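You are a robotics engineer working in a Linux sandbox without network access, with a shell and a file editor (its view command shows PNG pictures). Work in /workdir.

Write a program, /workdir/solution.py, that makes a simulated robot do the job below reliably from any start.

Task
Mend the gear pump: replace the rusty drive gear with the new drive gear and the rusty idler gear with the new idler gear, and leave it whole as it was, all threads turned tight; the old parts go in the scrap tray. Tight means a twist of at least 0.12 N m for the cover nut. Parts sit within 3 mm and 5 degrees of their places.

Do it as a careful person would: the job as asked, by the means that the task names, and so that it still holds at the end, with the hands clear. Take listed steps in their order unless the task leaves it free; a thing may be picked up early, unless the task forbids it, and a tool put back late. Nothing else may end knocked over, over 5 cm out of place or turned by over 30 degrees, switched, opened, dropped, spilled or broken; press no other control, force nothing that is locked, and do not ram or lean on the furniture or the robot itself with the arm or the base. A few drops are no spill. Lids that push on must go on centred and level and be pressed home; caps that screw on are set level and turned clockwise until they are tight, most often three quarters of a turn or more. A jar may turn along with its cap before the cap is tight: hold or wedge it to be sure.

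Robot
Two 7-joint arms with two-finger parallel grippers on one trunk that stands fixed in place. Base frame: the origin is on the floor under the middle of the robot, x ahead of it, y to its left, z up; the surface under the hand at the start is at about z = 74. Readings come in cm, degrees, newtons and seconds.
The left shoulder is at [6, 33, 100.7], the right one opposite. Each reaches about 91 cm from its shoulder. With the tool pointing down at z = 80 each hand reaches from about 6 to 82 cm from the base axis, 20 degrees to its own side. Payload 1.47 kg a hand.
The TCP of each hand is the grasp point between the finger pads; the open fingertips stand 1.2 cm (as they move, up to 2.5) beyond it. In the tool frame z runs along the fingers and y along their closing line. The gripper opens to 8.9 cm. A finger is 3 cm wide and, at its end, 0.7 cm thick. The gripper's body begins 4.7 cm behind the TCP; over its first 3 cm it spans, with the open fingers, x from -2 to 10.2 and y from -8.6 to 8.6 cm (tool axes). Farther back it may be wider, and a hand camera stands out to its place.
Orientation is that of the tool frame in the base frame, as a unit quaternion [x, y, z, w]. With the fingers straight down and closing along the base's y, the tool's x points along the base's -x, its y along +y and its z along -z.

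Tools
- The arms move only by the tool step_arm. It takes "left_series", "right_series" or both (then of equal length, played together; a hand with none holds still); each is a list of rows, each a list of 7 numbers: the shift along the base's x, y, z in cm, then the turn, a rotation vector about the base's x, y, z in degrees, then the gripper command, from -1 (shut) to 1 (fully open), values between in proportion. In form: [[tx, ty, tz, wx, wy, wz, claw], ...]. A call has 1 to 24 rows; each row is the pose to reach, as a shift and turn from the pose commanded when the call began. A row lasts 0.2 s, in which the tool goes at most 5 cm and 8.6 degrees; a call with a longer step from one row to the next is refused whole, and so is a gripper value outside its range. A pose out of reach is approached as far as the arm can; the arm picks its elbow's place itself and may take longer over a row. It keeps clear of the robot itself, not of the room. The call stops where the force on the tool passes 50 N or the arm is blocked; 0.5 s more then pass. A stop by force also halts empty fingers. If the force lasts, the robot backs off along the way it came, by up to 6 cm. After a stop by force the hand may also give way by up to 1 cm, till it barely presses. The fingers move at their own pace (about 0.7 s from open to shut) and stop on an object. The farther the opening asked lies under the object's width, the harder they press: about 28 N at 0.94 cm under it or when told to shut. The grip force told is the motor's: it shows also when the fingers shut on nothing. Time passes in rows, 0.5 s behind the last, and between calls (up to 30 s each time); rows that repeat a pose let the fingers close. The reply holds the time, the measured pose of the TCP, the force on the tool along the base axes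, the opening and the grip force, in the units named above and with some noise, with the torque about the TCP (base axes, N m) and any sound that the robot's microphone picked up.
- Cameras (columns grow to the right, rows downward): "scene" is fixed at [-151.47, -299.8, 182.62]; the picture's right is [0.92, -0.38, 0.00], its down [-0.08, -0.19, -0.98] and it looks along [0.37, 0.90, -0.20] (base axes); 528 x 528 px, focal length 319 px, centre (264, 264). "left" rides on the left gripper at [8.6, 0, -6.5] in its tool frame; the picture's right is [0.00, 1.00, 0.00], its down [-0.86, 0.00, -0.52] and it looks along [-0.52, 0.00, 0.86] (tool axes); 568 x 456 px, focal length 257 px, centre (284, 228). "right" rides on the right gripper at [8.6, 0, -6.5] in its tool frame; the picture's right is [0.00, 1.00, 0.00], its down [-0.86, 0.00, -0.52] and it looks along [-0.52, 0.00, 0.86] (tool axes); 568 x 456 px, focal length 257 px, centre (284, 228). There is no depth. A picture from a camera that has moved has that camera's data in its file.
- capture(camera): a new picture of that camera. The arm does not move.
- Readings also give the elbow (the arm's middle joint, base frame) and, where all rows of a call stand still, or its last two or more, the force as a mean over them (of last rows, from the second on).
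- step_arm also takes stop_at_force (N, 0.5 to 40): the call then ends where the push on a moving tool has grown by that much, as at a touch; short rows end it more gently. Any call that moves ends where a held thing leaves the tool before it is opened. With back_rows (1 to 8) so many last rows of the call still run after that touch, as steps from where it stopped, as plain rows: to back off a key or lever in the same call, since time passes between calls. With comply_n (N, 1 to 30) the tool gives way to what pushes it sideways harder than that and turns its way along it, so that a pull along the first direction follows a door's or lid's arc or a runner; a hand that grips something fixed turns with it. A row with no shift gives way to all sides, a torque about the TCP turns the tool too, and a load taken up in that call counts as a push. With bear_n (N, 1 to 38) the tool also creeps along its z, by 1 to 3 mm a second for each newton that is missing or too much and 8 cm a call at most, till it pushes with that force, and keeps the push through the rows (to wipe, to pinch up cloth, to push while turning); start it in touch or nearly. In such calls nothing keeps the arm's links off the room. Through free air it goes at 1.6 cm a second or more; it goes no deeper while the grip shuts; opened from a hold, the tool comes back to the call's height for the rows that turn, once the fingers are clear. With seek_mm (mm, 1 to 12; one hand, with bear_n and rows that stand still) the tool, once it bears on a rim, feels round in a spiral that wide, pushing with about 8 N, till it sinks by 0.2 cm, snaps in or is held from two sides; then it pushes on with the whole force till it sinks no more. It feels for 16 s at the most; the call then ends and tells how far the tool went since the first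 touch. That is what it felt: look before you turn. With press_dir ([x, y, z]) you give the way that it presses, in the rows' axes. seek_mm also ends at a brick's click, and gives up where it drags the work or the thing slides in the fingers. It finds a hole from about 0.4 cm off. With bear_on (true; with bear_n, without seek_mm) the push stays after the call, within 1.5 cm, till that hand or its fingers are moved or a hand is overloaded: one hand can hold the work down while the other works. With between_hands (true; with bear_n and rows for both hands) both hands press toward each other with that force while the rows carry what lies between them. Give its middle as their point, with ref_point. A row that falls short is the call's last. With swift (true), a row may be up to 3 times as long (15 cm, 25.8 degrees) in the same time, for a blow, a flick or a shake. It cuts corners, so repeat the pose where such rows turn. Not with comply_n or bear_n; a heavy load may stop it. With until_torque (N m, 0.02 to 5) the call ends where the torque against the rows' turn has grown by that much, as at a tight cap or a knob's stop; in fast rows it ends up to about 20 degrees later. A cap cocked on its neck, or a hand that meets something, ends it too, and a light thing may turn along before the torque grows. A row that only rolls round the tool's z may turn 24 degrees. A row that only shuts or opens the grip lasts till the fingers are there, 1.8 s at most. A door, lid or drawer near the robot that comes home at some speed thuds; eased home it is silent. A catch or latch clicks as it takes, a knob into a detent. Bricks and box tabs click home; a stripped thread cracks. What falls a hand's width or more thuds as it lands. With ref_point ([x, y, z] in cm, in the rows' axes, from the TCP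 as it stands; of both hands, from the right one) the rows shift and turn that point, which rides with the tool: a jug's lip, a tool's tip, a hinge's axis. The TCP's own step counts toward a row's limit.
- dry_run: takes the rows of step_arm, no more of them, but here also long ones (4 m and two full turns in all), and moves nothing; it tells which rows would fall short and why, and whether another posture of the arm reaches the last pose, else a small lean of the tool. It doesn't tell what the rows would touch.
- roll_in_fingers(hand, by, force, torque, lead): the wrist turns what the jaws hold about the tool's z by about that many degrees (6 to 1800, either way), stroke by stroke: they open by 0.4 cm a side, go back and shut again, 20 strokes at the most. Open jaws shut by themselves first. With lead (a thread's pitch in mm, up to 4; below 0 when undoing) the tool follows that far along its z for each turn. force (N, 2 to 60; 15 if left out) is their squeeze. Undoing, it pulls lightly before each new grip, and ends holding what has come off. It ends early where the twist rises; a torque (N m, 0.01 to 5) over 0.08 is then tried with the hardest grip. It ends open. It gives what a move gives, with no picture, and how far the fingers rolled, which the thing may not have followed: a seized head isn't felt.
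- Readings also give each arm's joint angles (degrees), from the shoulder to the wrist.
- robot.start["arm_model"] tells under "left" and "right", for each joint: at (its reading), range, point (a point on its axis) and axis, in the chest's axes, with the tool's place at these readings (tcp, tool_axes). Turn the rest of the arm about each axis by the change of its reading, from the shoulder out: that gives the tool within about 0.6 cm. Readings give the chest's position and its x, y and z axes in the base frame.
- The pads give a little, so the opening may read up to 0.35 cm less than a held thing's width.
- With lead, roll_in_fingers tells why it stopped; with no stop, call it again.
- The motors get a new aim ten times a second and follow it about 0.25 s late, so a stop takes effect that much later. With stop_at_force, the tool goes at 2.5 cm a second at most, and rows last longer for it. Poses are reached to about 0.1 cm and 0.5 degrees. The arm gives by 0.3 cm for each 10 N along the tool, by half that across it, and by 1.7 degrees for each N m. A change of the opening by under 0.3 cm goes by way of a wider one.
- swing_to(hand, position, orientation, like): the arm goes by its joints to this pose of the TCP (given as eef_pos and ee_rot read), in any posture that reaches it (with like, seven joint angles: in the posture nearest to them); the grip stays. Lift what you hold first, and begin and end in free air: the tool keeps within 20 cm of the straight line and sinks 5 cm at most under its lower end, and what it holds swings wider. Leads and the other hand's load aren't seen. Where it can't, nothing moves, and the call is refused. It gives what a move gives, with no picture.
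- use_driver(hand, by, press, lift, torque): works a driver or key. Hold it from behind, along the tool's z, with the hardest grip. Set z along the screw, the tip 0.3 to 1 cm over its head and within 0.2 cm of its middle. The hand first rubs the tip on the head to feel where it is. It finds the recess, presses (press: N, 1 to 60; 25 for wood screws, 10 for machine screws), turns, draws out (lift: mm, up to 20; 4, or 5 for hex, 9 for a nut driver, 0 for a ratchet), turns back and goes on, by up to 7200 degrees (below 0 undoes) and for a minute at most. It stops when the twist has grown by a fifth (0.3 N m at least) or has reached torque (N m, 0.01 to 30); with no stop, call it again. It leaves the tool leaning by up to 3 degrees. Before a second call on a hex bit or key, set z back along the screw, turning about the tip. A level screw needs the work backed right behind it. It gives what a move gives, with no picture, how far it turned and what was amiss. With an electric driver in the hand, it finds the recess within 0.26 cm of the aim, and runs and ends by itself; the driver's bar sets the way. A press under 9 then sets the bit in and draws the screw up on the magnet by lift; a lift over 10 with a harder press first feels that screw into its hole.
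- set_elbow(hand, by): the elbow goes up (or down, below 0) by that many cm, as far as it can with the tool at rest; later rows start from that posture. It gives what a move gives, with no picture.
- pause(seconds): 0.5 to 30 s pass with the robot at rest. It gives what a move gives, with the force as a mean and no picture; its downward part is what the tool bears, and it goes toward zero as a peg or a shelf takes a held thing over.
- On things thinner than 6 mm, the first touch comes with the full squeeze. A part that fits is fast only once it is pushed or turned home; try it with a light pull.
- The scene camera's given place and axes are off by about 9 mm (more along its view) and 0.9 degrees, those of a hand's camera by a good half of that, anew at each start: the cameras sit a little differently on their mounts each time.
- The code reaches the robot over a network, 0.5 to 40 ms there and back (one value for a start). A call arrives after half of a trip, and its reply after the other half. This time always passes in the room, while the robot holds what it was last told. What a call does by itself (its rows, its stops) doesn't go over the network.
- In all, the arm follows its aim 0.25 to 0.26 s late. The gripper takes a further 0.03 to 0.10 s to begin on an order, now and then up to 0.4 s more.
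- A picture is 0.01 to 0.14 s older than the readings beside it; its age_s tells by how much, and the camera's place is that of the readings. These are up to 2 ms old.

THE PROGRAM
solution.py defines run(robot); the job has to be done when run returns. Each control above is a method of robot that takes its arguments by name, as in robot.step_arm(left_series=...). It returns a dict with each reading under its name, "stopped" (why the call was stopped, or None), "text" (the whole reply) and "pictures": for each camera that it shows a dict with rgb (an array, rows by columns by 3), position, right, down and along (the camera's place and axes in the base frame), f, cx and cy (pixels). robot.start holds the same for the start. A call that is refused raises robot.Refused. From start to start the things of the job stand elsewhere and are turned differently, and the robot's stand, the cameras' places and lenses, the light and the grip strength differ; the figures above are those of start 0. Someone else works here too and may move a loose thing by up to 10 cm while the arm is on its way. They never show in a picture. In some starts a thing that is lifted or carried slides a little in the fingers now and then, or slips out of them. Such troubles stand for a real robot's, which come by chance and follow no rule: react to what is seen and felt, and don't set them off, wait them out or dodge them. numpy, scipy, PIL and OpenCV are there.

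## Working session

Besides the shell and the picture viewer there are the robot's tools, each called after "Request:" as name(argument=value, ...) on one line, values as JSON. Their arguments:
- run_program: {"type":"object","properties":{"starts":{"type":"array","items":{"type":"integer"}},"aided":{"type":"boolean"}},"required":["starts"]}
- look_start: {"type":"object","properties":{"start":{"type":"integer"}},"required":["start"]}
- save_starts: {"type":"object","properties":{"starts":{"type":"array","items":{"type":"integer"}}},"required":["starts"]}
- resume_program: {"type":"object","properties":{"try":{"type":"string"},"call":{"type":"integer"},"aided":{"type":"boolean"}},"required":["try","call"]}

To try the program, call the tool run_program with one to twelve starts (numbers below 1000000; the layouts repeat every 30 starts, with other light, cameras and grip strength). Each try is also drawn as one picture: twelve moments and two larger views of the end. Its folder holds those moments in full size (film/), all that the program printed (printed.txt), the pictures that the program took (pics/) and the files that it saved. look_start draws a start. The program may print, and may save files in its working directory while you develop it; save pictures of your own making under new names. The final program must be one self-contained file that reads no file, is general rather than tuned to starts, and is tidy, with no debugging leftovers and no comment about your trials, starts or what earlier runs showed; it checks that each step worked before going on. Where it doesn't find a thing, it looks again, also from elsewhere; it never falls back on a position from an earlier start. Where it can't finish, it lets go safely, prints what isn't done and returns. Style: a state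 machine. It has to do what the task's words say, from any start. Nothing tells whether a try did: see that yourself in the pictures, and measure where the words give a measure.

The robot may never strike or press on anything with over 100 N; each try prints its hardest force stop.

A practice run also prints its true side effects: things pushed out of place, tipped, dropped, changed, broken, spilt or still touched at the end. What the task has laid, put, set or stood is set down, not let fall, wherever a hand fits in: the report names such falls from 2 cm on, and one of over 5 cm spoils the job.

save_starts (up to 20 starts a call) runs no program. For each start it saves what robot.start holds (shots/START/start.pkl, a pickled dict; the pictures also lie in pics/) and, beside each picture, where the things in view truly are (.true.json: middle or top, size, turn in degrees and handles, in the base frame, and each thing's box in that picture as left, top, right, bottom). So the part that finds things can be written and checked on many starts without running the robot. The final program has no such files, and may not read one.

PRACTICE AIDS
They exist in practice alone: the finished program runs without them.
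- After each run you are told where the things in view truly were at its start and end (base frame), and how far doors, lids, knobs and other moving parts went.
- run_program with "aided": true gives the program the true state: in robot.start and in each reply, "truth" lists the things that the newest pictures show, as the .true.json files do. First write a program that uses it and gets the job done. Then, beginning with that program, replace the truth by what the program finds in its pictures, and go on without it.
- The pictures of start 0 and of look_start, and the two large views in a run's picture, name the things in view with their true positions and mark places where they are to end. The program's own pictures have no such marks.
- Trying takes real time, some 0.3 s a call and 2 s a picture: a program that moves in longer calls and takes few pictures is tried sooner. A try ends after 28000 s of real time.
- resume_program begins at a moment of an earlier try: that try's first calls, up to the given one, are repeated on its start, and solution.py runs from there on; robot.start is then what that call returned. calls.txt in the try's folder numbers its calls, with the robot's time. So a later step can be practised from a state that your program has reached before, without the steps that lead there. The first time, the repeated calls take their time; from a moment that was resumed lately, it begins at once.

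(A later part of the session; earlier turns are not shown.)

```bash
cd /workdir/dev; cat p4_hand.py p5_scene.py
```

```text
# ------------------------------------------------------------------- motion

DOWN = np.diag([-1.0, 1.0, -1.0])
FULL_OPENING = 8.9
ARM_LENGTH, WRIST_BACK, WRIST_ASIDE = 64.8, 24.7, 7.6
TWIST_LIMIT, LEAN_LIMIT = 150.0, 64.0
ROW_SHIFT, ROW_TURN, ROW_ROLL = 4.5, 8.0, 23.0


class Trouble(Exception):
    """A step did not work out; the state machine looks again and decides what to do."""


class NoWay(Trouble):
    """No hand can get to where it is needed."""


def leaning(toward, angle):
    """The rotation vector that points the fingers so many degrees toward a level direction."""
    return np.cross(unit([toward[0], toward[1], 0.0]), Z) * angle


def backed(tool, distance):
    return shifted(tool, -distance * tool[:3, 2])


def lifted(p, height):
    return shifted(p, Z * height)


def shares(count):
    """The ends of so many equal steps from 0 to 1."""
    count = max(1, int(np.ceil(count - 1e-6)))
    return np.arange(1, count + 1) / count


def difference(goal, p):
    """The shift and turn that take a pose to a goal."""
    return np.r_[goal[:3, 3] - p[:3, 3], rotvec(goal @ inv(p))]


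def nearest_on_way(poses, tool):
    way = [nudged(a, difference(b, a) * f) for a, b in zip(poses, poses[1:]) for f in (0, *shares(20))]
    return min(way, key=lambda p: np.linalg.norm(difference(tool, p) * (1, 1, 1, 0.1, 0.1, 0.1)))


@lru_cache(maxsize=None)
def hand_points(opening):
    """Points all over the fingers, the gripper's body, its camera and the wrist, in the tool's frame."""
    mix = shares(4)[:, None, None, None]
    fingers = [(block[:, None] * mix + block[None] * (1 - mix)).reshape(-1, 3) for block in finger_blocks(opening)]
    span = 6.3 + 0.26 * opening
    body = np.mgrid[-2:2:3j, -span:span:11j, -7.7:-4.7:2j].reshape(3, -1).T
    camera = np.mgrid[3:10.4:6j, -2.6:2.6:4j, -10:-4.7:3j].reshape(3, -1).T
    plug = np.mgrid[-5.6:-3:2j, -1.9:1.9:3j, -11.5:-7.8:2j].reshape(3, -1).T
    wrist = np.array([(x, y, z) for x, y in circle(4.8, corners=16) for z in np.arange(-9, -27, -2.5)])
    points = np.vstack([*fingers, body, camera, plug, wrist])
    return points[np.unique(np.round(points / 0.45), axis=0, return_index=True)[1]]


class Hand:
    """One arm with its gripper and camera.

    Its twist is the roll of the tool from the middle of the wrist's range, where the camera
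    points away from the shoulder.
    """

    def __init__(self, robot, side, readings):
        self.robot, self.side, self.readings = robot, side, readings
        self.sign = 1 if side == "left" else -1
        self.shoulder = np.array([6.0, 33.0 * self.sign, 0.0]) + readings["chest position"]
        self.mount = Mount()
        self.aim, self.asked, self.settled = self.tool, self.opening, True
        self.part, self.grip, self.deliveries = None, None, 0
        self.parked, self.adrift, self.view = False, False, None

    def read(self, name):
        return np.array(self.readings[f"{self.side}_{name}"], float)

    @property
    def tool(self):
        return pose(self.read("eef_pos"), Rotation.from_quat(self.read("ee_rot")).as_matrix())

    @property
    def opening(self):
        return float(self.read("opening"))

    @property
    def force(self):
        """The force on the tool, as a mean where the last call gave one."""
        return self.read("mean force" if f"{self.side}_mean force" in self.readings else "contact_force")

    def note(self, reply):
        self.readings.update(reply)

    def check_load(self, way=()):
        """Notice a part that has left the fingers; it will have done so about two rows back along the way."""
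        if self.part and self.opening < self.grip.width - 0.6:
            part, self.part, way = self.part, None, [*way, self.tool]
            row = np.argmin([self.miss(p)[0] for p in way[:-1]] or [0])
            part.pose, part.where = way[max(0, row - 2)] @ part.pose, "lost"
            raise Trouble(f"the {part.name} slipped out of the fingers")

    def rest(self):
        if not self.settled:
            self.note(self.robot.pause(seconds=0.5))
            self.settled = True
            self.check_load()

    def look(self):
        self.rest()
        self.view = View(self.robot.capture(camera=self.side)["pictures"][self.side], self.mount, self.opening)
        return self.view

    def shape(self, opening):
        """Points on the hand and on what it holds, in the tool's frame."""
        if self.part:
            return np.vstack([hand_points(self.grip.width), apply(self.part.pose, self.part.model.corners)])
        return hand_points(round(opening, 1))

    def posed(self, place, twist, lean=(0, 0, 0)):
        """The tool at a place with a twist, leaning from straight down by a level rotation vector."""
        return pose(place, rot(lean) @ rot(Z * (heading(place - self.shoulder) + 180 + twist)) @ DOWN)

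    def twist_and_lean(self, tool):
        lean = swing(-Z, tool[:3, 2])
        yaw = heading((lean.T @ tool[:3, :3] @ DOWN)[:, 0])
        return wrap(yaw - 180 - heading(tool[:3, 3] - self.shoulder)), rotvec(lean)

    def spare_reach(self, tool):
        """How much farther the arm could stretch at this pose."""
        axis, out = tool[:3, 2], tool[:3, 3] - WRIST_BACK * tool[:3, 2] - self.shoulder
        return ARM_LENGTH - np.linalg.norm(out - WRIST_ASIDE * unit(out - (out @ axis) * axis))

    def strain(self, *tools):
        """How awkward it is to go from here to these poses; infinite if they are out of reach."""
        twist, lean = self.twist_and_lean(tools[0])
        spare = min(self.spare_reach(tool) for tool in tools)
        if abs(twist) > TWIST_LIMIT or spare < 0.5 or np.linalg.norm(lean) > LEAN_LIMIT:
            return np.inf
        turn = abs(twist - self.twist_and_lean(self.aim)[0])
        camera_under = max(0.0, -tools[0][2, 0])
        stretched_or_folded = max(0.0, 4 - spare, spare - 34)
        return turn / 300 + (twist / 200) ** 2 + lean @ lean / 40 ** 2 + 3 * camera_under + 0.4 * stretched_or_folded

    def serves(self, place):
        """Whether the hand can work at this pose with its fingers straight down."""
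        return flat_distance(place[:3, 3], self.shoulder) < 66

    def path(self, *stations):
        """Poses a row apart along straight lines between stations, with the wrist within its range."""
        poses = []
        for start, goal in zip(stations, stations[1:]):
            (twist, lean0), (twist1, lean1) = self.twist_and_lean(start), self.twist_and_lean(goal)
            turn, shift = twist1 - twist, goal[:3, 3] - start[:3, 3]
            if np.linalg.norm(rotvec(goal @ inv(start))) < 20:
                turn = wrap(turn)

            def at(share, rolled):
                return self.posed(start[:3, 3] + shift * share, twist + rolled, lean0 + (lean1 - lean0) * share)

            for count in range(len(shares(np.linalg.norm(shift) / ROW_SHIFT)), 99):
                gliding = np.clip(turn, -4.0 * count, 4.0 * count)
                leg = [at(f, gliding * f) for f in (0, *shares(count))]
                if all(np.linalg.norm(rotvec(b @ inv(a))) < ROW_TURN for a, b in zip(leg, leg[1:])):
                    break
            roll, middle = turn - gliding, count // 2
            rolling = [spun(leg[middle], -roll * f) for f in shares(abs(roll) / ROW_ROLL) if roll]
            poses += leg[1:middle + 1] + rolling + [spun(p, -roll) for p in leg[middle + 1:]]
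        return poses

    def rows(self, poses, openings=None):
        rows, turn = [], np.zeros(3)
        for p, opening in zip(poses, openings or [self.asked] * len(poses)):
            short = rotvec(p @ inv(self.aim))
            turn = min(short, short - 360 * unit(short), key=lambda t: np.linalg.norm(t - turn))
            claw = np.clip(2 * opening / FULL_OPENING - 1, -1, 1)
            rows.append([float(v) for v in (*(p[:3, 3] - self.aim[:3, 3]), *turn, claw)])
        return rows

    def miss(self, goal):
        return np.linalg.norm(goal[:3, 3] - self.tool[:3, 3]), np.linalg.norm(rotvec(goal @ inv(self.tool)))

    def send(self, poses, openings=None, **options):
        """Play up to 24 poses as rows; returns why the call was stopped, or None."""
        reply = self.robot.step_arm(**{f"{self.side}_series": self.rows(poses, openings)}, **options)
        self.note(reply)
        self.asked = openings[-1] if openings else self.asked
        way, (off, askew) = [self.aim, *poses], self.miss(poses[-1])
        astray = reply["stopped"] or (off > 0.3 or askew > 0.9 if self.adrift else off > 0.7 or askew > 3)
        if not astray:
            self.aim = poses[-1]
        elif "row's line" in (reply["stopped"] or ""):
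            self.aim = nearest_on_way(way, self.tool)
        else:
            self.aim = self.tool
        self.settled = len(poses) > 2 and all(np.allclose(p, poses[-1]) for p in poses[-3:]) and not astray
        self.parked = False
        self.check_load(way)
        return reply["stopped"]

    def can_follow(self, poses):
        sparse = poses[::-1][::1 + len(poses) // 24][::-1]
        return "every row is in reach" in self.robot.dry_run(**{f"{self.side}_series": self.rows(sparse)})

    def move(self, *stations):
        """Go along straight lines through free air."""
        poses = self.path(self.aim, *stations)
        while poses:
            batch, poses = poses[:24], poses[24:]
            stopped = self.send(batch)
            off, askew = self.miss(batch[-1])
            if stopped or not self.adrift and (off > 0.9 or askew > 4):
                raise Trouble(f"the {self.side} hand fell {off:.1f} cm and {askew:.0f} degrees short ({stopped})")
        self.adrift = False

    def raise_elbow(self):
        """Bring the elbow back up if it has swung out sideways."""
        _, lift, swivel = np.sin(np.radians(self.read("joint angles")[:3]))
        if abs(lift * swivel) > 0.3:
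            self.note(self.robot.set_elbow(hand=self.side, by=15))
            self.check_load()

    def untangle(self, goal):
        """Go to a pose high in free air by the joints, into the plain elbow-up posture."""
        like = [-self.sign * heading(goal[:3, 3] - self.shoulder), 15, 0, 100, 0, 70,
                self.sign * self.twist_and_lean(goal)[0]]
        try:
            self.note(self.robot.swing_to(hand=self.side, position=goal[:3, 3].tolist(), like=[float(j) for j in like],
                                          orientation=Rotation.from_matrix(goal[:3, :3]).as_quat().tolist()))
        except self.robot.Refused:
            return self.move(goal)
        self.aim = goal if self.miss(goal)[0] < 0.7 else self.tool
        self.settled = self.parked = False
        self.check_load()

    def feel(self, goal, force, pace=0.3):
        """Go slowly to a pose, pace cm a row; returns whether something was touched on the way."""
        step = difference(goal, self.aim)
        count = max(np.linalg.norm(step[:3]) / pace, np.linalg.norm(step[3:]) / ROW_TURN)
        poses = [nudged(self.aim, step * f) for f in shares(count)]
        return any(self.send(poses[k:k + 24], stop_at_force=force) for k in range(0, len(poses), 24))

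    def seek(self, force):
        """Press the held part down and feel round until it sinks. That leaves the arm's own aim in doubt."""
        self.send([self.aim] * 2, bear_n=force, seek_mm=4, press_dir=[0, 0, -1])
        self.aim, self.adrift = self.tool, True

    def slide(self, way, force):
        """Shift the tool slowly while it presses down. That too leaves the arm's own aim in doubt."""
        poses = [shifted(self.aim, way * f) for f in (0, 0, 0, *shares(np.linalg.norm(way) / 0.3))]
        self.send(poses, bear_n=force, press_dir=[0, 0, -1], stop_at_force=force + 12)
        self.aim, self.adrift = self.tool, True

    def set_fingers(self, opening):
        self.send([self.aim] * 2, [opening] * 2)

    def take(self, part, grip, lying):
        """Shut the fingers on a part that lies at a pose."""
        self.set_fingers(0.0)
        if abs(self.opening - grip.width) > 0.35:
            found = self.opening
            self.set_fingers(grip.clear)
            raise Trouble(f"the fingers shut to {found:.1f} cm on the {part.name}, not to {grip.width:.1f}")
        left_free_by_pads = difference(inv(self.tool) @ lying, inv(grip.tool)) * (1, 0, 1, 0, 1, 0)
        part.pose, part.where = nudged(inv(grip.tool), left_free_by_pads), "hand"
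        self.part, self.grip, self.deliveries = part, grip, 0

    def release(self, where):
        part, self.part = self.part, None
        part.pose, part.where = self.tool @ part.pose, where
        self.set_fingers(self.grip.clear)

# ---------------------------------------------------------------- the scene

CRUISE_Z = 13.5
Grip = namedtuple("Grip", "tool pinch width clear cost mounts")


def make_grip(pinch, yaw, lean, width, depth, cost=0.0, mounts=True):
    """A grip in a part's frame: the fingertips reach by depth past the point that they pinch."""
    tool = backed(pose(pinch, rot(Z * yaw) @ rot(Y * lean) @ DOWN), fingertip(width) - depth)
    return Grip(tool, pinch, width, width + 1.5, cost, mounts)


@lru_cache(maxsize=None)
def grips(kind):
    """The ways to hold a part. After one that doesn't let it be mounted, it is set down and gripped anew."""
    if kind in ("plate", "cover"):
        by_top = [make_grip(Z * height + Y * aside, yaw, 0, FLANGE_W, 0, cost + 4 * abs(aside))
                  for yaw in (90, 270) for height, cost in ((0.17, 0.0), (0.45, 4.0)) for aside in (0, -1.3, 1.3)]
        upturned = [make_grip(Z * (COVER_H - 0.2), yaw, 180, FLANGE_W, 0, 0.0, False) for yaw in (90, 270)]
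        return by_top + upturned * (kind == "cover")
    if kind == "nut":
        by_top = [make_grip(Z * (0.35 + np.sin(np.radians(abs(lean)))), yaw, lean, NUT_FLATS, 0, abs(lean) / 8)
                  for yaw in range(0, 360, 60) for lean in range(-30, 31, 15)]
        across = [make_grip(Z * 1.7, yaw, lean, 1.85, 0.45, 6.0, False)
                  for yaw in range(30, 360, 60) for lean in (-75, 75)]
        return by_top + across
    floor = TEETH_H / 2 + (0.5 if kind == "drive" else 0.3)
    by_top = [make_grip(Z * (floor + np.abs(compass(lean)) @ (0.8, 1.2, 0)), yaw, lean, 2 * SHAFT_R, 0.8, abs(lean) / 20)
              for yaw in range(0, 360, 15) for lean in range(-45, 46, 15)]
    across = [make_grip(Z * height, yaw, lean, width, depth, cost + 4 * (lean != 60), False)
              for height, width, depth, cost in ((-0.3, 4.0, 1.2, 1.0), (-2.9, 2 * SHAFT_R, 0.9, 4.0))
              for yaw in range(15, 360, 30) for lean in (60, 75, 90, 105, 120, -75, -90, -105, -120)]
    return by_top + across


END_GRIPS = [Grip(backed(pose((0, -4.2 * end, COVER_H / 2), rot(X * -90 * end) @ rot(Z * roll)), fingertip(COVER_H)),
                  np.array((0, -5.5 * end, COVER_H / 2)), COVER_H, COVER_H + 2.5, 0.0, False)
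             for end in (1, -1) for roll in (0, 180)]


class Part:
    """A loose part. Its pose is in the base frame, or in the tool's frame while a hand holds it.

    It is in one of these: pump, stud (a nut not yet tight), bench (set aside), tray, loose, hand or lost.
    """

    def __init__(self, name, kind, seat, fitted=True):
        self.name, self.kind, self.model, self.seat = name, kind, MODELS[kind], seat
        self.pose, self.where = (seat, "pump") if fitted else (None, "lost")
        self.is_gear, self.is_flat = kind in GEAR_TOP, kind in ("plate", "cover")
        self.is_rusty = self.is_gear and fitted
        self.least_agreement = 0.29 if self.is_gear else 0.35 if self.is_flat else 0.4
        self.missed, self.fumbles = 0, []

    @property
    def middle(self):
        return apply(self.pose, np.zeros(3) if self.is_gear else Z * self.model.solids[0].z1 / 2)

    def fumbled(self, tool):
        """Whether a grip with the tool about here has failed before."""
        return any(np.linalg.norm((tool - old)[:3, 3]) < 1.0 and abs(tool[:3, 1] @ old[:3, 1]) > 0.94 for old in self.fumbles)

    def spins(self, place):
        """A pose turned about the part's axis in small steps: through a tooth, a face, or a few degrees."""
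        step = 5 if self.is_gear else 2 if self.is_flat else 10
        return [spun(place, step * k) for k in (0, 1, -1, 2, -2, 3)]

    def turns(self, tilt):
        """The ways to hold the part with its axis so far from upright, when the tool only pitches and yaws."""
        level = DOWN @ self.pose[:3, :3]
        ways = [swing(level[:, 2], rot(Y * angle) @ Z) @ level for angle in {tilt, -tilt}]
        ways = [way for way in ways if angle_between(way @ self.pose[2, :3], -Z) < LEAN_LIMIT]
        return [rot(Z * yaw) @ way for way in ways for yaw in range(0, 360, 30)]


class Scene:
    """What is known of the bench and the things on it."""
    NEAR = 2.0

    def __init__(self):
        self.level = 74.0
        self.pump, self.fixtures, self.parts, self.bare, self.inland = None, {}, [], None, None

    def set_pump(self, pump):
        """Lay out the parts of the closed pump, and the two new gears that are yet to be found."""
        self.pump, self.level = pump, pump[2, 3]
        self.nuts = [Part("cover nut", "nut", pump @ pose((0, y, LID_Z))) for y in (STUD_Y, -STUD_Y)]
        self.cover = Part("pump cover", "cover", pump @ pose(Z * (DECK_Z + PLATE_H)))
        self.plate = Part("wear plate", "plate", pump @ pose(Z * DECK_Z))
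        seats = {"drive": pump @ pose((0, BORE_Y, DECK_Z - TEETH_H / 2)),
                 "idler": pump @ pose((0, -BORE_Y, DECK_Z - TEETH_H / 2), rot(Z * 15))}
        self.rusty = [Part(f"rusty {kind} gear", kind, seat) for kind, seat in seats.items()]
        self.new = [Part(f"new {kind} gear", kind, seat, fitted=False) for kind, seat in seats.items()]
        self.parts = [*self.nuts, self.cover, self.plate, *self.rusty, *self.new]

    def placed(self, without=None):
        return [p for p in self.parts if p is not without and p.where not in ("hand", "lost")]

    def things(self, without=None):
        """The model and pose of all that stands on the bench."""
        return ([(MODELS["body"], self.pump)] * (self.pump is not None)
                + [(MODELS[name], where) for name, where in self.fixtures.items()]
                + [(p.model, p.pose) for p in self.placed(without)])

    def gaps(self, shape, tools, without=None):
        """How near a shape comes to the bench and to each thing, over some poses of the tool."""
        points = np.vstack([apply(tool, shape) for tool in tools])
        return np.array([min(points[:, 2].min() - self.level, self.NEAR)]
                        + [model.gap(apply(inv(where), points), self.NEAR) for model, where in self.things(without)])

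    def crowding(self, shape, tools):
        """A cost for coming near things; infinite for touching one."""
        gaps = self.gaps(shape, tools)
        return np.inf if gaps.min() < 0.08 else (0.5 / (gaps + 0.25) - 0.5 / (self.NEAR + 0.25)).sum()

    def rise_to_cruise(self, shape, tool):
        """How far the tool has to go up to be over all that stands on the bench, but for the leaflet."""
        return max(0.0, self.level + CRUISE_Z - apply(tool, shape)[:, 2].min())

    def over_pump(self, spot, margin=0.0):
        return bool((np.abs(apply(inv(self.pump), spot)[:2]) < np.add((5.0, 8.5), margin)).all())

    def room_in_tray(self, points):
        """How far the points are inside the tray's walls."""
        return ((6.1, 8.6) - np.abs(apply(inv(self.fixtures["tray"]), points)[:, :2]).max(0)).min()

    def floors(self, spot, radius):
        """The heights of the level surfaces near a spot, on which a fallen part may lie."""
        heights = [0.0]
        if self.over_pump(spot, radius):
            heights += [1.0, DECK_Z + PLATE_H * (self.plate.where == "pump") + COVER_H * (self.cover.where == "pump")]
        for name, height in (("tray", TRAY_FLOOR), ("rack", 3.5)):
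            if MODELS[name].gap(apply(inv(self.fixtures[name]), [spot + Z * 0.2]), radius) < radius / 2:
                heights.append(height)
        return heights

    def could_rest(self, part, place):
        """Whether a small part at this pose would lie on something, and not inside the pump or a fixture."""
        solid = [(MODELS[name], where) for name, where in self.fixtures.items()]
        if part.kind == "nut" and flat_distance(place[:3, 3], part.seat[:3, 3]) > 0.45 or place[2, 3] < self.level + 4:
            solid.append((MODELS["body"], self.pump))
        middle = apply(place, [Z * NUT_H / 2 * (part.kind == "nut")])
        inside = any(model.gap(apply(inv(where), middle), 1.0) < -model.margin for model, where in solid)
        return self.gaps(part.model.corners, [place], part).min() < 0.6 and not inside

    def move_fixture(self, name, place):
        """Note a new pose of a loose fixture and of what lies in it; returns whether it differs much from the last."""
        old, corners = self.fixtures[name], MODELS[name].corners
        place = self.fixtures[name] = spun(place, 180 * (place[:3, 0] @ old[:3, 0] < 0))
        for part in self.parts:
            if part.where == name:
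                part.pose = place @ inv(old) @ part.pose
        return np.abs(apply(place, corners) - apply(old, corners)).max() > 0.8

    def drags(self, part):
        """The best few level shifts that take a part into the open, each with a cost."""
        shape, ways = apply(part.pose, part.model.corners) + Z * 0.2, []
        before = self.gaps(shape, [np.eye(4)], part)
        for toward in range(0, 360, 30):
            gaps = [self.gaps(shape, [pose(far * compass(toward))], part) for far in (1, 2.5, 4, 5.5, 7)]
            pushing = (before.clip(None, 0.3) - np.min(gaps[:4], axis=0)).clip(0).sum()
            inland = self.inland[tuple(bench_cells(part.middle + 5 * compass(toward)))]
            ways.append((10 * pushing - np.sum(gaps) / 2 + max(0.0, 12 - inland), 4.5 * compass(toward)))
        return sorted(ways, key=lambda way: way[0])[:3]

    def whereabouts(self, part):
        """What it means for the job that a part has been found in its present pose."""
        off = inv(part.seat) @ part.pose
        if np.hypot(*off[:2, 3]) < 0.45 and off[2, 2] > 0.99 and off[2, 3] < (1.15 if part.kind == "nut" else 0.4):
            return "stud" if part.kind == "nut" else "pump"
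        inside = self.room_in_tray(apply(part.pose, part.model.corners)) > -0.3
        return "tray" if part.is_rusty and inside else "loose"

    def seats(self, part):
        """The poses in which a part fits. An idler's teeth have to go between those of the drive gear."""
        if part.is_flat:
            return [part.seat]
        mesh = -heading(self.new[0].pose[:3, 0]) + heading(self.pump[:3, 0]) if part.kind == "idler" else 0.0
        return [spun(part.seat, mesh + angle) for angle in range(0, 360, 30)]

    def free_places(self, part, turn, shoulders):
        """The best few poses with this turn for a part on bare bench within reach, each with a cost."""
        grid, free = bench_grid(self.level), (self.bare > 0).astype(np.uint8)
        for model, where in self.things():
            cv2.fillConvexPoly(free, hull(bench_cells(apply(where, model.corners))[:, ::-1]).astype(np.int32), 0)
        for gear in self.placed():
            if gear.is_gear and gear.where == "loose":
                free[np.linalg.norm((grid - gear.pose[:3, 3])[..., :2], axis=2) < (4 if gear.pose[2, 2] > 0.9 else 7)] = 0
        clear = 0.5 * ndimage.distance_transform_edt(free)
        roomy = clear[::3, ::3] > 2.5
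        spots, inland = grid[::3, ::3][roomy], self.inland[::3, ::3][roomy]
        cells = bench_cells(spots[:, None] + part.model.corners @ turn.T)
        room = clear[cells[..., 0], cells[..., 1]].min(1)
        reach = np.array([np.linalg.norm((spots - shoulder)[:, :2], axis=1) for shoulder in shoulders])
        costs = (np.linalg.norm(spots - self.pump[:3, 3], axis=1) / 8 - room.clip(0, 6 if part.is_flat else 8)
                 + (reach.max(0) - 55).clip(0) / 3 + (36 - reach.min(0)).clip(0) / 2
                 + (20 - inland).clip(0) / (10 if part.is_flat else 3))
        return [(costs[k], resting(part.model, turn, spots[k])) for k in np.argsort(costs)
                if room[k] > 2.5 and reach[:, k].max() < 65][:12:4]

    def tray_places(self, gear, turn):
        """The best few poses with this turn for a gear on the tray's floor, each with a cost.

        The first gear leaves room for the second.
        """
        tray, places = self.fixtures["tray"], []
        near = [p for p in self.placed() if flat_distance(p.pose[:3, 3], tray[:3, 3]) < 15]
        floor = np.array([(x, y, TRAY_FLOOR) for x in np.arange(-3, 3.1, 1.5) for y in np.arange(-5.6, 5.7, 1.4)])
        for spot in apply(tray, floor):
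            place = resting(gear.model, turn, spot)
            fallen = np.vstack([apply(p, gear.model.corners) for p in (place, laid_flat(place))])
            walls = self.room_in_tray(fallen)
            if walls > 0.4:
                room = min([walls] + [p.model.gap(apply(inv(p.pose), fallen), 4) - 0.3 for p in near])
                apart = np.linalg.norm(apply(tray, floor)[:, None, :2] - fallen[:, :2], axis=2).min(1)
                left = np.minimum(apart, ((6.1, 8.6) - np.abs(floor[:, :2])).min(1)).max()
                selfish = 3 * max(0.0, 4.2 - left) * all(p.where != "tray" for p in near)
                places.append((1 / max(room, 0.2) + 4 * max(0.0, 0.2 - room) + selfish, place))
        return sorted(places, key=lambda p: p[0])[:2]


def laid_flat(place):
    return pose(place[:3, 3], swing(place[:3, 2], place[:3, 2] * (1, 1, 0)) @ place[:3, :3])
```

```bash
cd /workdir/dev; cat p2_vision.py; cat dbg.py; cat xs.py; cat lg.sh
```

```text
# ------------------------------------------------------------------- vision

CAMERA = pose((8.64, -0.03, -6.52), np.array([[0, 1, 0], [-0.856, 0, -0.517], [-0.517, 0, 0.856]]).T)
CAMERA[:3, :3] = rot(rotvec(CAMERA))


def fingertip(opening):
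    """How far the fingertips stand beyond the tool's grasp point."""
    return float(np.interp(opening, [0, 2, 4, 5, 6, 7, 8, 8.9], [2.47, 2.5, 2.41, 2.29, 2.11, 1.88, 1.58, 1.24]))


def sample(image, uv):
    uv = np.asarray(uv, np.float32)
    flat = uv.reshape(-1, 2)
    padded = np.zeros((-(-max(len(flat), 1) // 256) * 256, 2), np.float32)
    padded[:len(flat)] = flat
    out = cv2.remap(image, padded.reshape(-1, 256, 2), None, cv2.INTER_LINEAR, borderMode=cv2.BORDER_REPLICATE)
    return out.reshape(-1, *image.shape[2:])[:len(flat)].reshape(*uv.shape[:-1], *image.shape[2:])


class Mount:
    """How a hand camera truly sits, relative to the place that the robot reports for it."""

    def __init__(self):
        self.error = np.eye(4)
        self.known = False


class View:
    """One picture of a hand camera."""
    BINS = 8

    def __init__(self, picture, mount, opening):
        self.rgb = np.ascontiguousarray(picture["rgb"])
        self.smooth = cv2.GaussianBlur(self.rgb.astype(np.float32), (0, 0), 0.7)
        self.focal = picture["f"]
        self.centre = np.array([picture["cx"], picture["cy"]]) - 0.5
        axes = np.array([picture["right"], picture["down"], picture["along"]]).T
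        self.reported = pose(picture["position"], rot(rotvec(axes)))
        self.tool = self.reported @ inv(CAMERA)
        self.mount, self.opening = mount, opening
        self.open_sky = self._beside_fingers()
        red, green, blue = np.moveaxis(np.log(cv2.GaussianBlur(self.smooth, (0, 0), 0.8) + 8), 2, 0)
        self.warmth, self.purple = red - blue, red + blue - 2 * green
        self.smooth *= 160 / max(np.percentile(self.smooth[..., 1][self.open_sky > 0], 70), 60)

    @property
    def camera(self):
        return self.reported @ self.mount.error

    def pixels(self, points):
        """Where points given in the camera's frame lie in the picture."""
        return self.focal * points[..., :2] / np.maximum(points[..., 2:], 0.5) + self.centre

    def project(self, points):
        return self.pixels(apply(inv(self.camera), points))

    def cast(self, uv, level):
        """Where the rays through pixels meet a level plane."""
        uv = np.asarray(uv, float)
        rays = np.concatenate([(uv - self.centre) / self.focal, np.ones((*uv.shape[:-1], 1))], -1)
        rays = rays @ self.camera[:3, :3].T
        eye = self.camera[:3, 3]
        return eye + rays * (level - eye[2]) / np.minimum(rays[..., 2:], -0.05)

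    def usable(self, uv):
        return sample(self.open_sky, uv) > 0

    def _beside_fingers(self):
        mask = np.full(self.rgb.shape[:2], 255, np.uint8)
        to_camera = inv(CAMERA @ self.mount.error)
        for block in finger_blocks(self.opening):
            corners = self.pixels(apply(to_camera, block))
            cv2.fillConvexPoly(mask, np.round(hull(corners)).astype(np.int32), 0)
        mask[[0, -1]], mask[:, [0, -1]], mask[-14:] = 0, 0, 0
        margin = 7 if self.mount.known else 21
        return (cv2.erode(mask, np.ones((margin, margin), np.uint8)) > 0).astype(np.uint8)

    @cached_property
    def wood(self):
        """The pixels that have the colour of the bench top."""
        likely = (self.open_sky > 0) & (self.warmth > 0.35) & (np.abs(self.purple) < 0.3)
        if not likely.any():
            return likely
        warmth, purple = np.median(self.warmth[likely]), np.median(self.purple[likely])
        like = (self.warmth > 0.7 * warmth) & (np.abs(self.purple - purple * self.warmth / warmth) < 0.16)
        return like & (self.open_sky > 0)

    @cached_property
    def plain(self):
        """The pixels of bench-top colour that lie on no edge."""
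        shade = cv2.GaussianBlur(np.log(self.smooth + 20), (0, 0), 0.9)
        slope = np.dstack([cv2.Sobel(shade, cv2.CV_32F, *d, scale=0.125) for d in ((1, 0), (0, 1))])
        return self.wood & (np.linalg.norm(slope, axis=2) < 0.07)

    def covered(self, things, margin):
        """The pixels that lie on or near these things."""
        mask = np.zeros(self.rgb.shape[:2], np.uint8)
        for model, where in things:
            for solid in model.solids:
                uv = self.project(apply(where, solid.corners))
                cv2.fillConvexPoly(mask, np.round(hull(uv)).astype(np.int32), 1)
        return cv2.dilate(mask, np.ones((2 * margin + 1, 2 * margin + 1), np.uint8)) > 0

    def apart_from(self, things):
        """The same picture with these things blanked out."""
        rest = copy(self)
        rest.open_sky = self.open_sky * ~self.covered(things, 3)
        return rest

    @lru_cache(maxsize=12)
    def responses(self, blur):
        """For each edge direction, how much a pixel looks like it lies on such an edge (0 on average)."""
        gx, gy = (cv2.Sobel(self.smooth, cv2.CV_32F, *d, scale=0.125) for d in ((1, 0), (0, 1)))
        xx, yy, xy = (gx * gx).sum(2), (gy * gy).sum(2), (gx * gy).sum(2)
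        twice = np.arctan2(2 * xy, xx - yy)
        strength = (xx + yy) / (xx + yy + 7.0 ** 2) * self.open_sky
        agree = (np.cos(twice - 2 * np.pi * k / self.BINS) for k in range(self.BINS))
        return np.array([cv2.GaussianBlur((strength * a).astype(np.float32), (0, 0), blur) for a in agree], np.float16)

    def outline(self, model, placed, others=()):
        """The model's visible edge points, with their pixels and the edge's normal there."""
        to_camera = inv(self.camera) @ placed
        points, tangents = model.edges(inv(to_camera)[:3, 3], self.focal)
        seen = apply(to_camera, points)[:, 2] > 2
        for other, where in others:
            local = inv(where) @ placed
            seen &= ~other.hides(apply(local, points), apply(inv(where), self.camera[:3, 3]))
        uv = self.pixels(apply(to_camera, points))
        run = unit(self.pixels(apply(to_camera, points + 0.01 * tangents)) - uv)
        return points[seen], uv[seen], np.c_[-run[seen, 1], run[seen, 0]]

    def nearest_edges(self, uv, normals, reach):
        """Along each normal, the offset of the best edge within reach, and its quality from 0 to 1."""
        s = np.arange(-reach - 1.0, reach + 1.01, 0.5)
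        across = np.c_[-normals[:, 1], normals[:, 0]]
        line = uv[:, None] + s[None, :, None] * normals[:, None]
        left, middle, right = (sample(self.smooth, line + k * across[:, None]) for k in (-1, 0, 1))
        profile = (left + middle + right) / 3
        slope = np.linalg.norm(profile[:, 2:] - profile[:, :-2], axis=2)
        skew = np.linalg.norm(right - left, axis=2)[:, 2:-2] / 2
        before, here, after = slope[:, :-2], slope[:, 1:-1], slope[:, 2:]
        quality = here ** 2 / (here ** 2 + 6.0 ** 2 + 4 * skew ** 2) * ((here >= before) & (here > after))
        worth = quality * here ** 0.25 * np.exp(-0.5 * (s[2:-2] / (0.7 * reach)) ** 2)
        k, best = np.arange(len(uv)), worth.argmax(1)
        bend = np.minimum(before[k, best] - 2 * here[k, best] + after[k, best], -1e-6)
        offset = s[2:-2][best] + (0.25 * (before[k, best] - after[k, best]) / bend).clip(-0.25, 0.25)
        return offset, quality[k, best] * self.usable(uv) * self.usable(uv + offset[:, None] * normals)


def finger_blocks(opening):
    """Convex blocks that enclose each finger and its links, in the tool's frame."""
    gap, tip = opening / 2, fingertip(opening)
    sections = [[(gap, gap + 0.6, 1.1, tip), (gap, gap + 0.65, 1.5, tip - 0.7), (gap, gap + 0.7, 1.5, tip - 5.6)],
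                [(gap + 0.5, gap + 1.15, 1.2, tip - 1.7), (gap + 0.5, gap + 1.3, 1.2, tip - 5.6)],
                [(gap + 0.7, gap + 1.8, 1.4, tip - 4.5), (gap + 0.5, gap + 2.2, 1.4, tip - 5.6),
                 (1.2 + 0.33 * gap, 0.45 * gap + 5.6, 1.4, -6.5)]]
    return [np.array([(sx * x, side * y, z) for y0, y1, x, z in section for y in (y0, y1) for sx in (1, -1)])
            for section in sections for side in (1, -1)]


def adjust(model, views, place, slack, reaches, others=(), first=0.0):
    """Find the numbers q for which the model at place(q, view) lies on the pictures' edges.

    slack tells how far each number may be from 0. Returns q and the share of edges that agree.
    """
    slack = np.asarray(slack, float)
    q = np.zeros(len(slack)) + first
    steps = np.diag(np.minimum(slack, 1.0) * 1e-3)
    for reach in reaches:
        matches = []
        for view in views:
            points, uv, normals = view.outline(model, place(q, view), others)
            offset, quality = view.nearest_edges(uv, normals, reach)
            k = quality > 0.15
            matches.append((view, points[k], uv[k] + offset[k, None] * normals[k], normals[k], quality[k]))

        def misses(at):
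            return np.concatenate([((v.pixels(apply(inv(v.camera) @ place(at, v), p)) - goal) * n).sum(1)
                                   for v, p, goal, n, _ in matches])

        quality = np.concatenate([m[4] for m in matches])
        miss = misses(q)
        slopes = np.stack([(misses(q + d) - miss) / d.sum() for d in steps], 1)
        change = np.zeros(len(q))
        for _ in range(4):
            weight = quality / (1 + ((miss + slopes @ change) / (0.3 * reach)) ** 2) ** 2
            normal = slopes.T @ (slopes * weight[:, None]) + np.diag(slack ** -2.0)
            change = -np.linalg.solve(normal, slopes.T @ (weight * miss) + q / slack ** 2)
        q = q + change
    return q, agreement(model, views, lambda view: place(q, view), others)


def agreement(model, views, place, others=()):
    """The share of the model's visible edges that the pictures confirm."""
    good, count = 0.0, 0.0
    for view in views:
        _, uv, normals = view.outline(model, place(view), others)
        offset, quality = view.nearest_edges(uv, normals, 2.0)
        good += (quality * np.exp(-0.5 * (offset / 0.9) ** 2)).sum()
        count += view.usable(uv).sum() + 0.1 * len(uv)
    return good / max(count, 20.0)


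FREE = (1.0, 1.0, 1.0, 10.0, 10.0, 10.0)
LEVEL = (1.0, 1.0, 0.02, 0.05, 0.05, 10.0)
SEATED = (0.03, 0.03, 0.5, 0.3, 0.3, 10.0)


def fit(model, views, start, slack=FREE, reaches=(4, 3, 2, 2, 1.5), others=(), held=False):
    """Refine a part's pose: in the base frame, or in the tool's frame if it is held."""
    def place(q, view):
        return view.tool @ nudged(start, q) if held else nudged(start, q)

    q, score = adjust(model, views, place, slack, reaches, others)
    return nudged(start, q), score


def best_fit(model, views, starts, slack, others=(), held=False):
    """The best of the fits from several starts, with a slight preference for the first."""
    found = [fit(model, views, start, slack, (3, 2, 2, 1.5), others, held) for start in starts]
    return max(found, key=lambda f: f[1] + (0.05 if held else 0.02) * (f is found[0]))

# ---- dev harness
import pickle as _pk, time as _tm, base64 as _b64, zlib as _zl, traceback as _tb, builtins as _bi, resource as _rs
np.set_printoptions(suppress=True,precision=2,linewidth=200)
_T0=_tm.time(); _LOG=open('log.txt','w'); _G={'calls':0,'time':0,'pics':0,'truth':None,'job':None}
def log(*a): _LOG.write(f"[{_G['calls']:3d} t{_G['time']:6.1f} r{_tm.time()-_T0:4.0f}] "+' '.join(map(str,a))+'\n'); _LOG.flush()
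def print(*a): log('PRINT',*a); _bi.print(f"t{_G['time']}",*a)
def pv(P): return f"{P[:3,3]} {rotvec(P).round(1)}"
class _Proxy:
    def __init__(s,r): s._r=r; s.start=r.start; s.Refused=r.Refused
    def __getattr__(s,n):
        f=getattr(s._r,n)
        def g(**k):
            if n=='step_arm' and len(k)==1 and globals().get('SLIP'):
                (key,rows),=k.items(); H=getattr(_G['job'],key[:-7])
                if H.part and _G.get('fresh') and len(rows)>2 and _G.get('state') in('set_aside','scrap','mount'):
                    _G['fresh']=False; rng=_G.setdefault('rng',np.random.default_rng(int(abs(s.start['left_eef_pos'][0])*100)+globals().get('SEED',0)))
                    if rng.random()<SLIP.get(H.part.kind,0) and _G.get('nslip',{}).get(id(H.part),0)<2:
                        _G.setdefault('nslip',{}); _G['nslip'][id(H.part)]=_G['nslip'].get(id(H.part),0)+1
                        at=min(int(rng.integers(0,len(rows))),21); rows=(rows+rows[-1:]*2)[:at+3]
                        rows=[r[:6]+[-1 if i<at else 2*(H.grip.width+1.0)/8.9-1] for i,r in enumerate(rows)]
                        log('INJECT',H.part.name,'row',at,'of',len(k[key])); f(**{key:rows}); _G['calls']+=2
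                        r=f(**{key:[[0,0,0,0,0,0,-1]]*2}); r['stopped']='injected'; _G['time']=r['time']; return r
            try: r=f(**k)
            except s.Refused as e:
                log('REFUSED',n,e); raise
            finally: _G['calls']+=1
            if n=='dry_run':
                if 'every row is in reach' not in r: log('   dry',str(r)[:160])
                return r
            _G['time']=r.get('time',_G['time'])
            if n=='capture':
                _G['truth']=r.get('truth'); return r
            side=k.get('hand') or ('left' if 'left_series' in k else 'right' if 'right_series' in k else None)
            if side:
                o={a:b for a,b in k.items() if 'series' not in a and a not in('hand','like','position','orientation')}
                snd=[f'{a}={b}' for a,b in r.items() if 'sound' in a or 'heard' in a]
                log(f"   {n[:5]} {side[0]} n{len(k.get(side+'_series',[]))}",o or '',np.array(r[side+'_eef_pos']),'F',r.get(side+'_mean force',r[side+'_contact_force']),'T',r[side+'_wrist_torque'],'op',r[side+'_opening'],r[side+'_gripper_force'],'j',np.round(r[side+'_joint angles']).astype(int).tolist(),(r['stopped'] or '').replace('the force on the tool changed by as much as was asked; the commanded pose now','FORCE;')[:150],*snd)
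            if 'seek_mm' in k: log('   TEXT',r['text'][:400].replace('\n',' | '))
            return r
        return g
def _wrap(cls,name,after):
    f=getattr(cls,name)
    def g(s,*a,**k):
        r=f(s,*a,**k); after(s,r,*a,**k); return r
    g.__name__=name; setattr(cls,name,g)
_look=Hand.look
def _look2(s):
    v=_look(s); _G['pics']+=1; v.n=_G['pics']; j=_G['job']
    pic={'rgb':v.rgb,'f':v.focal,'cx':v.centre[0]+.5,'cy':v.centre[1]+.5,'position':v.reported[:3,3],'right':v.reported[:3,0],'down':v.reported[:3,1],'along':v.reported[:3,2]}
    _pk.dump({'pic':pic,'cam':s.side,'opening':v.opening,'truth':_G['truth'],'mount':s.mount.error,'pump':j.scene.pump,'fixtures':dict(j.scene.fixtures),'level':j.scene.level,'parts':[(p.name,p.kind,p.where,p.pose) for p in j.scene.parts]},open(f"v{v.n:03d}.pkl",'wb'))
    log('  LOOK',v.n,s.side,'aim-tool',difference(s.aim,s.tool)); return v
Hand.look=_look2
def _truth(name):
    return ' | '.join(f"{t['centre']} y{t['yaw']} t{t['tilt']}" for t in (_G['truth'] or []) if t['name']==name)
_bf=best_fit
def best_fit(model,views,starts,slack,others=(),held=False):
    t=_tm.time(); r=_bf(model,views,starts,slack,others,held); part=_G['job'].part
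    P=views[0].tool@r[0] if held else r[0]; c=(model.corners[:,2].min()+model.corners[:,2].max())/2
    log('  REFIT',part.name,'held' if held else 'seated' if slack is SEATED else '','score %.2f'%r[1],'change',(r[0]-starts[0])[:3,3],rotvec(r[0]@inv(starts[0])).round(1),'mid',apply(P,[0,0,c]),'y%.1f t%.1f'%(heading(P[:3,0]),angle_between(P[:3,2],Z)),'TRUE',_truth(part.name),'%.1fs'%(_tm.time()-t))
    return r
_wrap(Repair,'load_has_slid',lambda s,r,h: r and log('  SLID'))
_wrap(Repair,'tray_has_moved',lambda s,r,h: log('  TRAY moved',r,pv(s.scene.fixtures['tray']),'TRUE',_truth('scrap tray')))
_wrap(Repair,'examine',lambda s,r,spot,rad,w: log('  EXAMINE',spot,rad,r,[(p.name,p.where) for p in w]))
_wrap(Repair,'reach_for',lambda s,r,part,*a: log('  GRIP',r[0].side,'width',r[1].width,'mounts',r[1].mounts,'lean in part %.0f'%angle_between(r[1].tool[:3,2],-Z),'twist,lean',*np.round([(t:=r[0].twist_and_lean(r[0].aim))[0],np.linalg.norm(t[1])]),'gaps',s.scene.gaps(hand_points(r[1].clear),[part.pose@r[1].tool]).min().round(2)))
_wrap(Repair,'carry_over',lambda s,r,h,pl: log('  PLACE',r[:3,3],'tilt %.0f'%angle_between(r[:3,2],Z),'twist,lean',*np.round([(t:=h.twist_and_lean(h.aim))[0],np.linalg.norm(t[1])]),'cam %.1f'%h.aim[2,0]))
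_wrap(Hand,'take',lambda *a: _G.update(fresh=True))
def _wrapf(name,fmt):
    f=globals()[name]
    def g(*a,**k):
        t=_tm.time(); r=f(*a,**k); log('  '+name.upper(),fmt(r,*a),'%.1fs'%(_tm.time()-t)); return r
    globals()[name]=g
_wrapf('calibrate',lambda r,views,p:f"{pv(r[0])} score {r[1]:.2f} mount {pv(views[0].mount.error)}")
_wrapf('find_fixture',lambda r,name,*a:f"{name} {pv(r[0])} {r[1]:.2f}")
_wrapf('strangers',lambda r,*a:[p[:2].tolist() for p in r])
_wrapf('find_gear',lambda r,*a:f"{r[0]} {r[1][:3,3]} axis {r[1][:3,2]} {r[2]:.2f} TRUE {_truth(_G['job'].part.name if _G['job'].jobs else 'new '+r[0]+' gear')}")
for _n in ('find_flat','find_nut','find_cocked'): _wrapf(_n,lambda r,*a:f"{pv(r[0])} {r[1]:.2f} TRUE {_truth(_G['job'].part.name)}")
_wrapf('colour_fits',lambda r,v,p,*a:f'{p.name} {r}')
_wrapf('find_pump',lambda r,*a:[(p[:2,3].round(1).tolist(),round(s,2)) for p,s in r])
def _dump(j,name):
    sc=j.scene; ix=lambda p: None if p is None else sc.parts.index(p)
    if j.jobs is None: return
    d={'state':name,'pump':sc.pump,'fixtures':sc.fixtures,'bare':np.minimum(sc.bare*10,255).astype(np.uint8),'parts':[{k:v for k,v in vars(p).items() if k!='model'} for p in sc.parts],'jobs':[(ix(p),g) for p,g in j.jobs],'pics':_G['pics'],'calls':_G['calls'],
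       'hands':[{'error':h.mount.error,'aim':h.aim,'asked':h.asked,'part':ix(h.part),'grip':tuple(h.grip) if h.grip else None,'parked':h.parked,'deliveries':h.deliveries} for h in j.hands],'readings':{k:v for k,v in j.left.readings.items() if k not in('pictures','truth','text')}}
    open(f"s{_G['calls']:04d}_{name}.b64",'w').write(_b64.b64encode(_zl.compress(_pk.dumps(d))).decode())
def _restore(robot,blob):
    d=_pk.loads(_zl.decompress(_b64.b64decode(blob))); j=Repair.__new__(Repair); j.robot=robot; j.scene=sc=Scene(); j.views=[]; j.setbacks=0; j.skipped=[]; j.dice=np.random.default_rng(0)
    rd=d['readings']; j.hands=j.left,j.right=[Hand(robot,s,rd) for s in('left','right')]
    sc.set_pump(d['pump']); sc.fixtures=d['fixtures']; sc.bare=d['bare']/10; sc.inland=inland(sc.bare)
    for p,v in zip(sc.parts,d['parts']):
        vars(p).update({k:x for k,x in v.items() if k in('pose','where','seat','fumbles')})
        if p in sc.new and p.where=='bench': p.where='loose'
    j.jobs=[(sc.parts[i],g) for i,g in d['jobs']]; _G['pics']=d['pics']; _G['calls']=d['calls']
    for h,v in zip(j.hands,d['hands']):
        h.mount.error=v['error']; h.mount.known=True; h.aim=v['aim']; h.asked=v['asked']; h.parked=v['parked']; h.settled=False; h.deliveries=v.get('deliveries',1)
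        h.part=None if v['part'] is None else sc.parts[v['part']]; h.grip=Grip(*v['grip']) if v['grip'] else None
    return j,d['state']
def _state(name):
    f=getattr(Repair,name)
    def g(s):
        _G['state']=name
        if name!='choose':
            log('STATE',name,s.part.name if s.jobs else '','rss',_rs.getrusage(_rs.RUSAGE_SELF).ru_maxrss>>10); _dump(s,name)
            if _tm.time()-_T0>globals().get('LIMIT',4000): log('TIME LIMIT'); return None
            if globals().get('STOP') and STOP(s,name): return None
        try: return f(s)
        except Trouble: raise
        except Exception: log(_tb.format_exc()); raise
    g.__name__=name; setattr(Repair,name,g)
for _n in 'find_pump calibrate survey hunt choose pick_up drag set_aside scrap mount unscrew tighten hand_over let_go recover inspect finish give_up'.split():
    if hasattr(Repair,_n): _state(_n)
def run(robot):
    robot=_Proxy(robot)
    if globals().get('BLOB'):
        def far(b):
            r=_pk.loads(_zl.decompress(_b64.b64decode(b)))['readings']
            return sum(np.linalg.norm(np.subtract(r[s+'_eef_pos'],robot.start[s+'_eef_pos'])) for s in('left','right'))
        j,st=_restore(robot,min(BLOB.split(),key=far))
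    else: j,st=Repair(robot),'find_pump'
    _G['job']=j
    if globals().get('SCRIPT'): return SCRIPT(j)
    j.run(getattr(j,st))
SLIP={'nut':0.3,'plate':0.3,'cover':0.3,'drive':0.35,'idler':0.35}; SEED=2; LIMIT=4000
#!/bin/bash
# lg.sh run from_call to_call [width]
awk -v a=$2 -v b=$3 '{s=substr($0,2); n=s+0; if ($0 !~ /^\[/ || (n>=a && n<=b)) print}' /workdir/runs/$1/log.txt | sed -e 's/; the commanded pose is now the measured one//; s/stop_at_force/saf/' | cut -c1-${4:-220}
```

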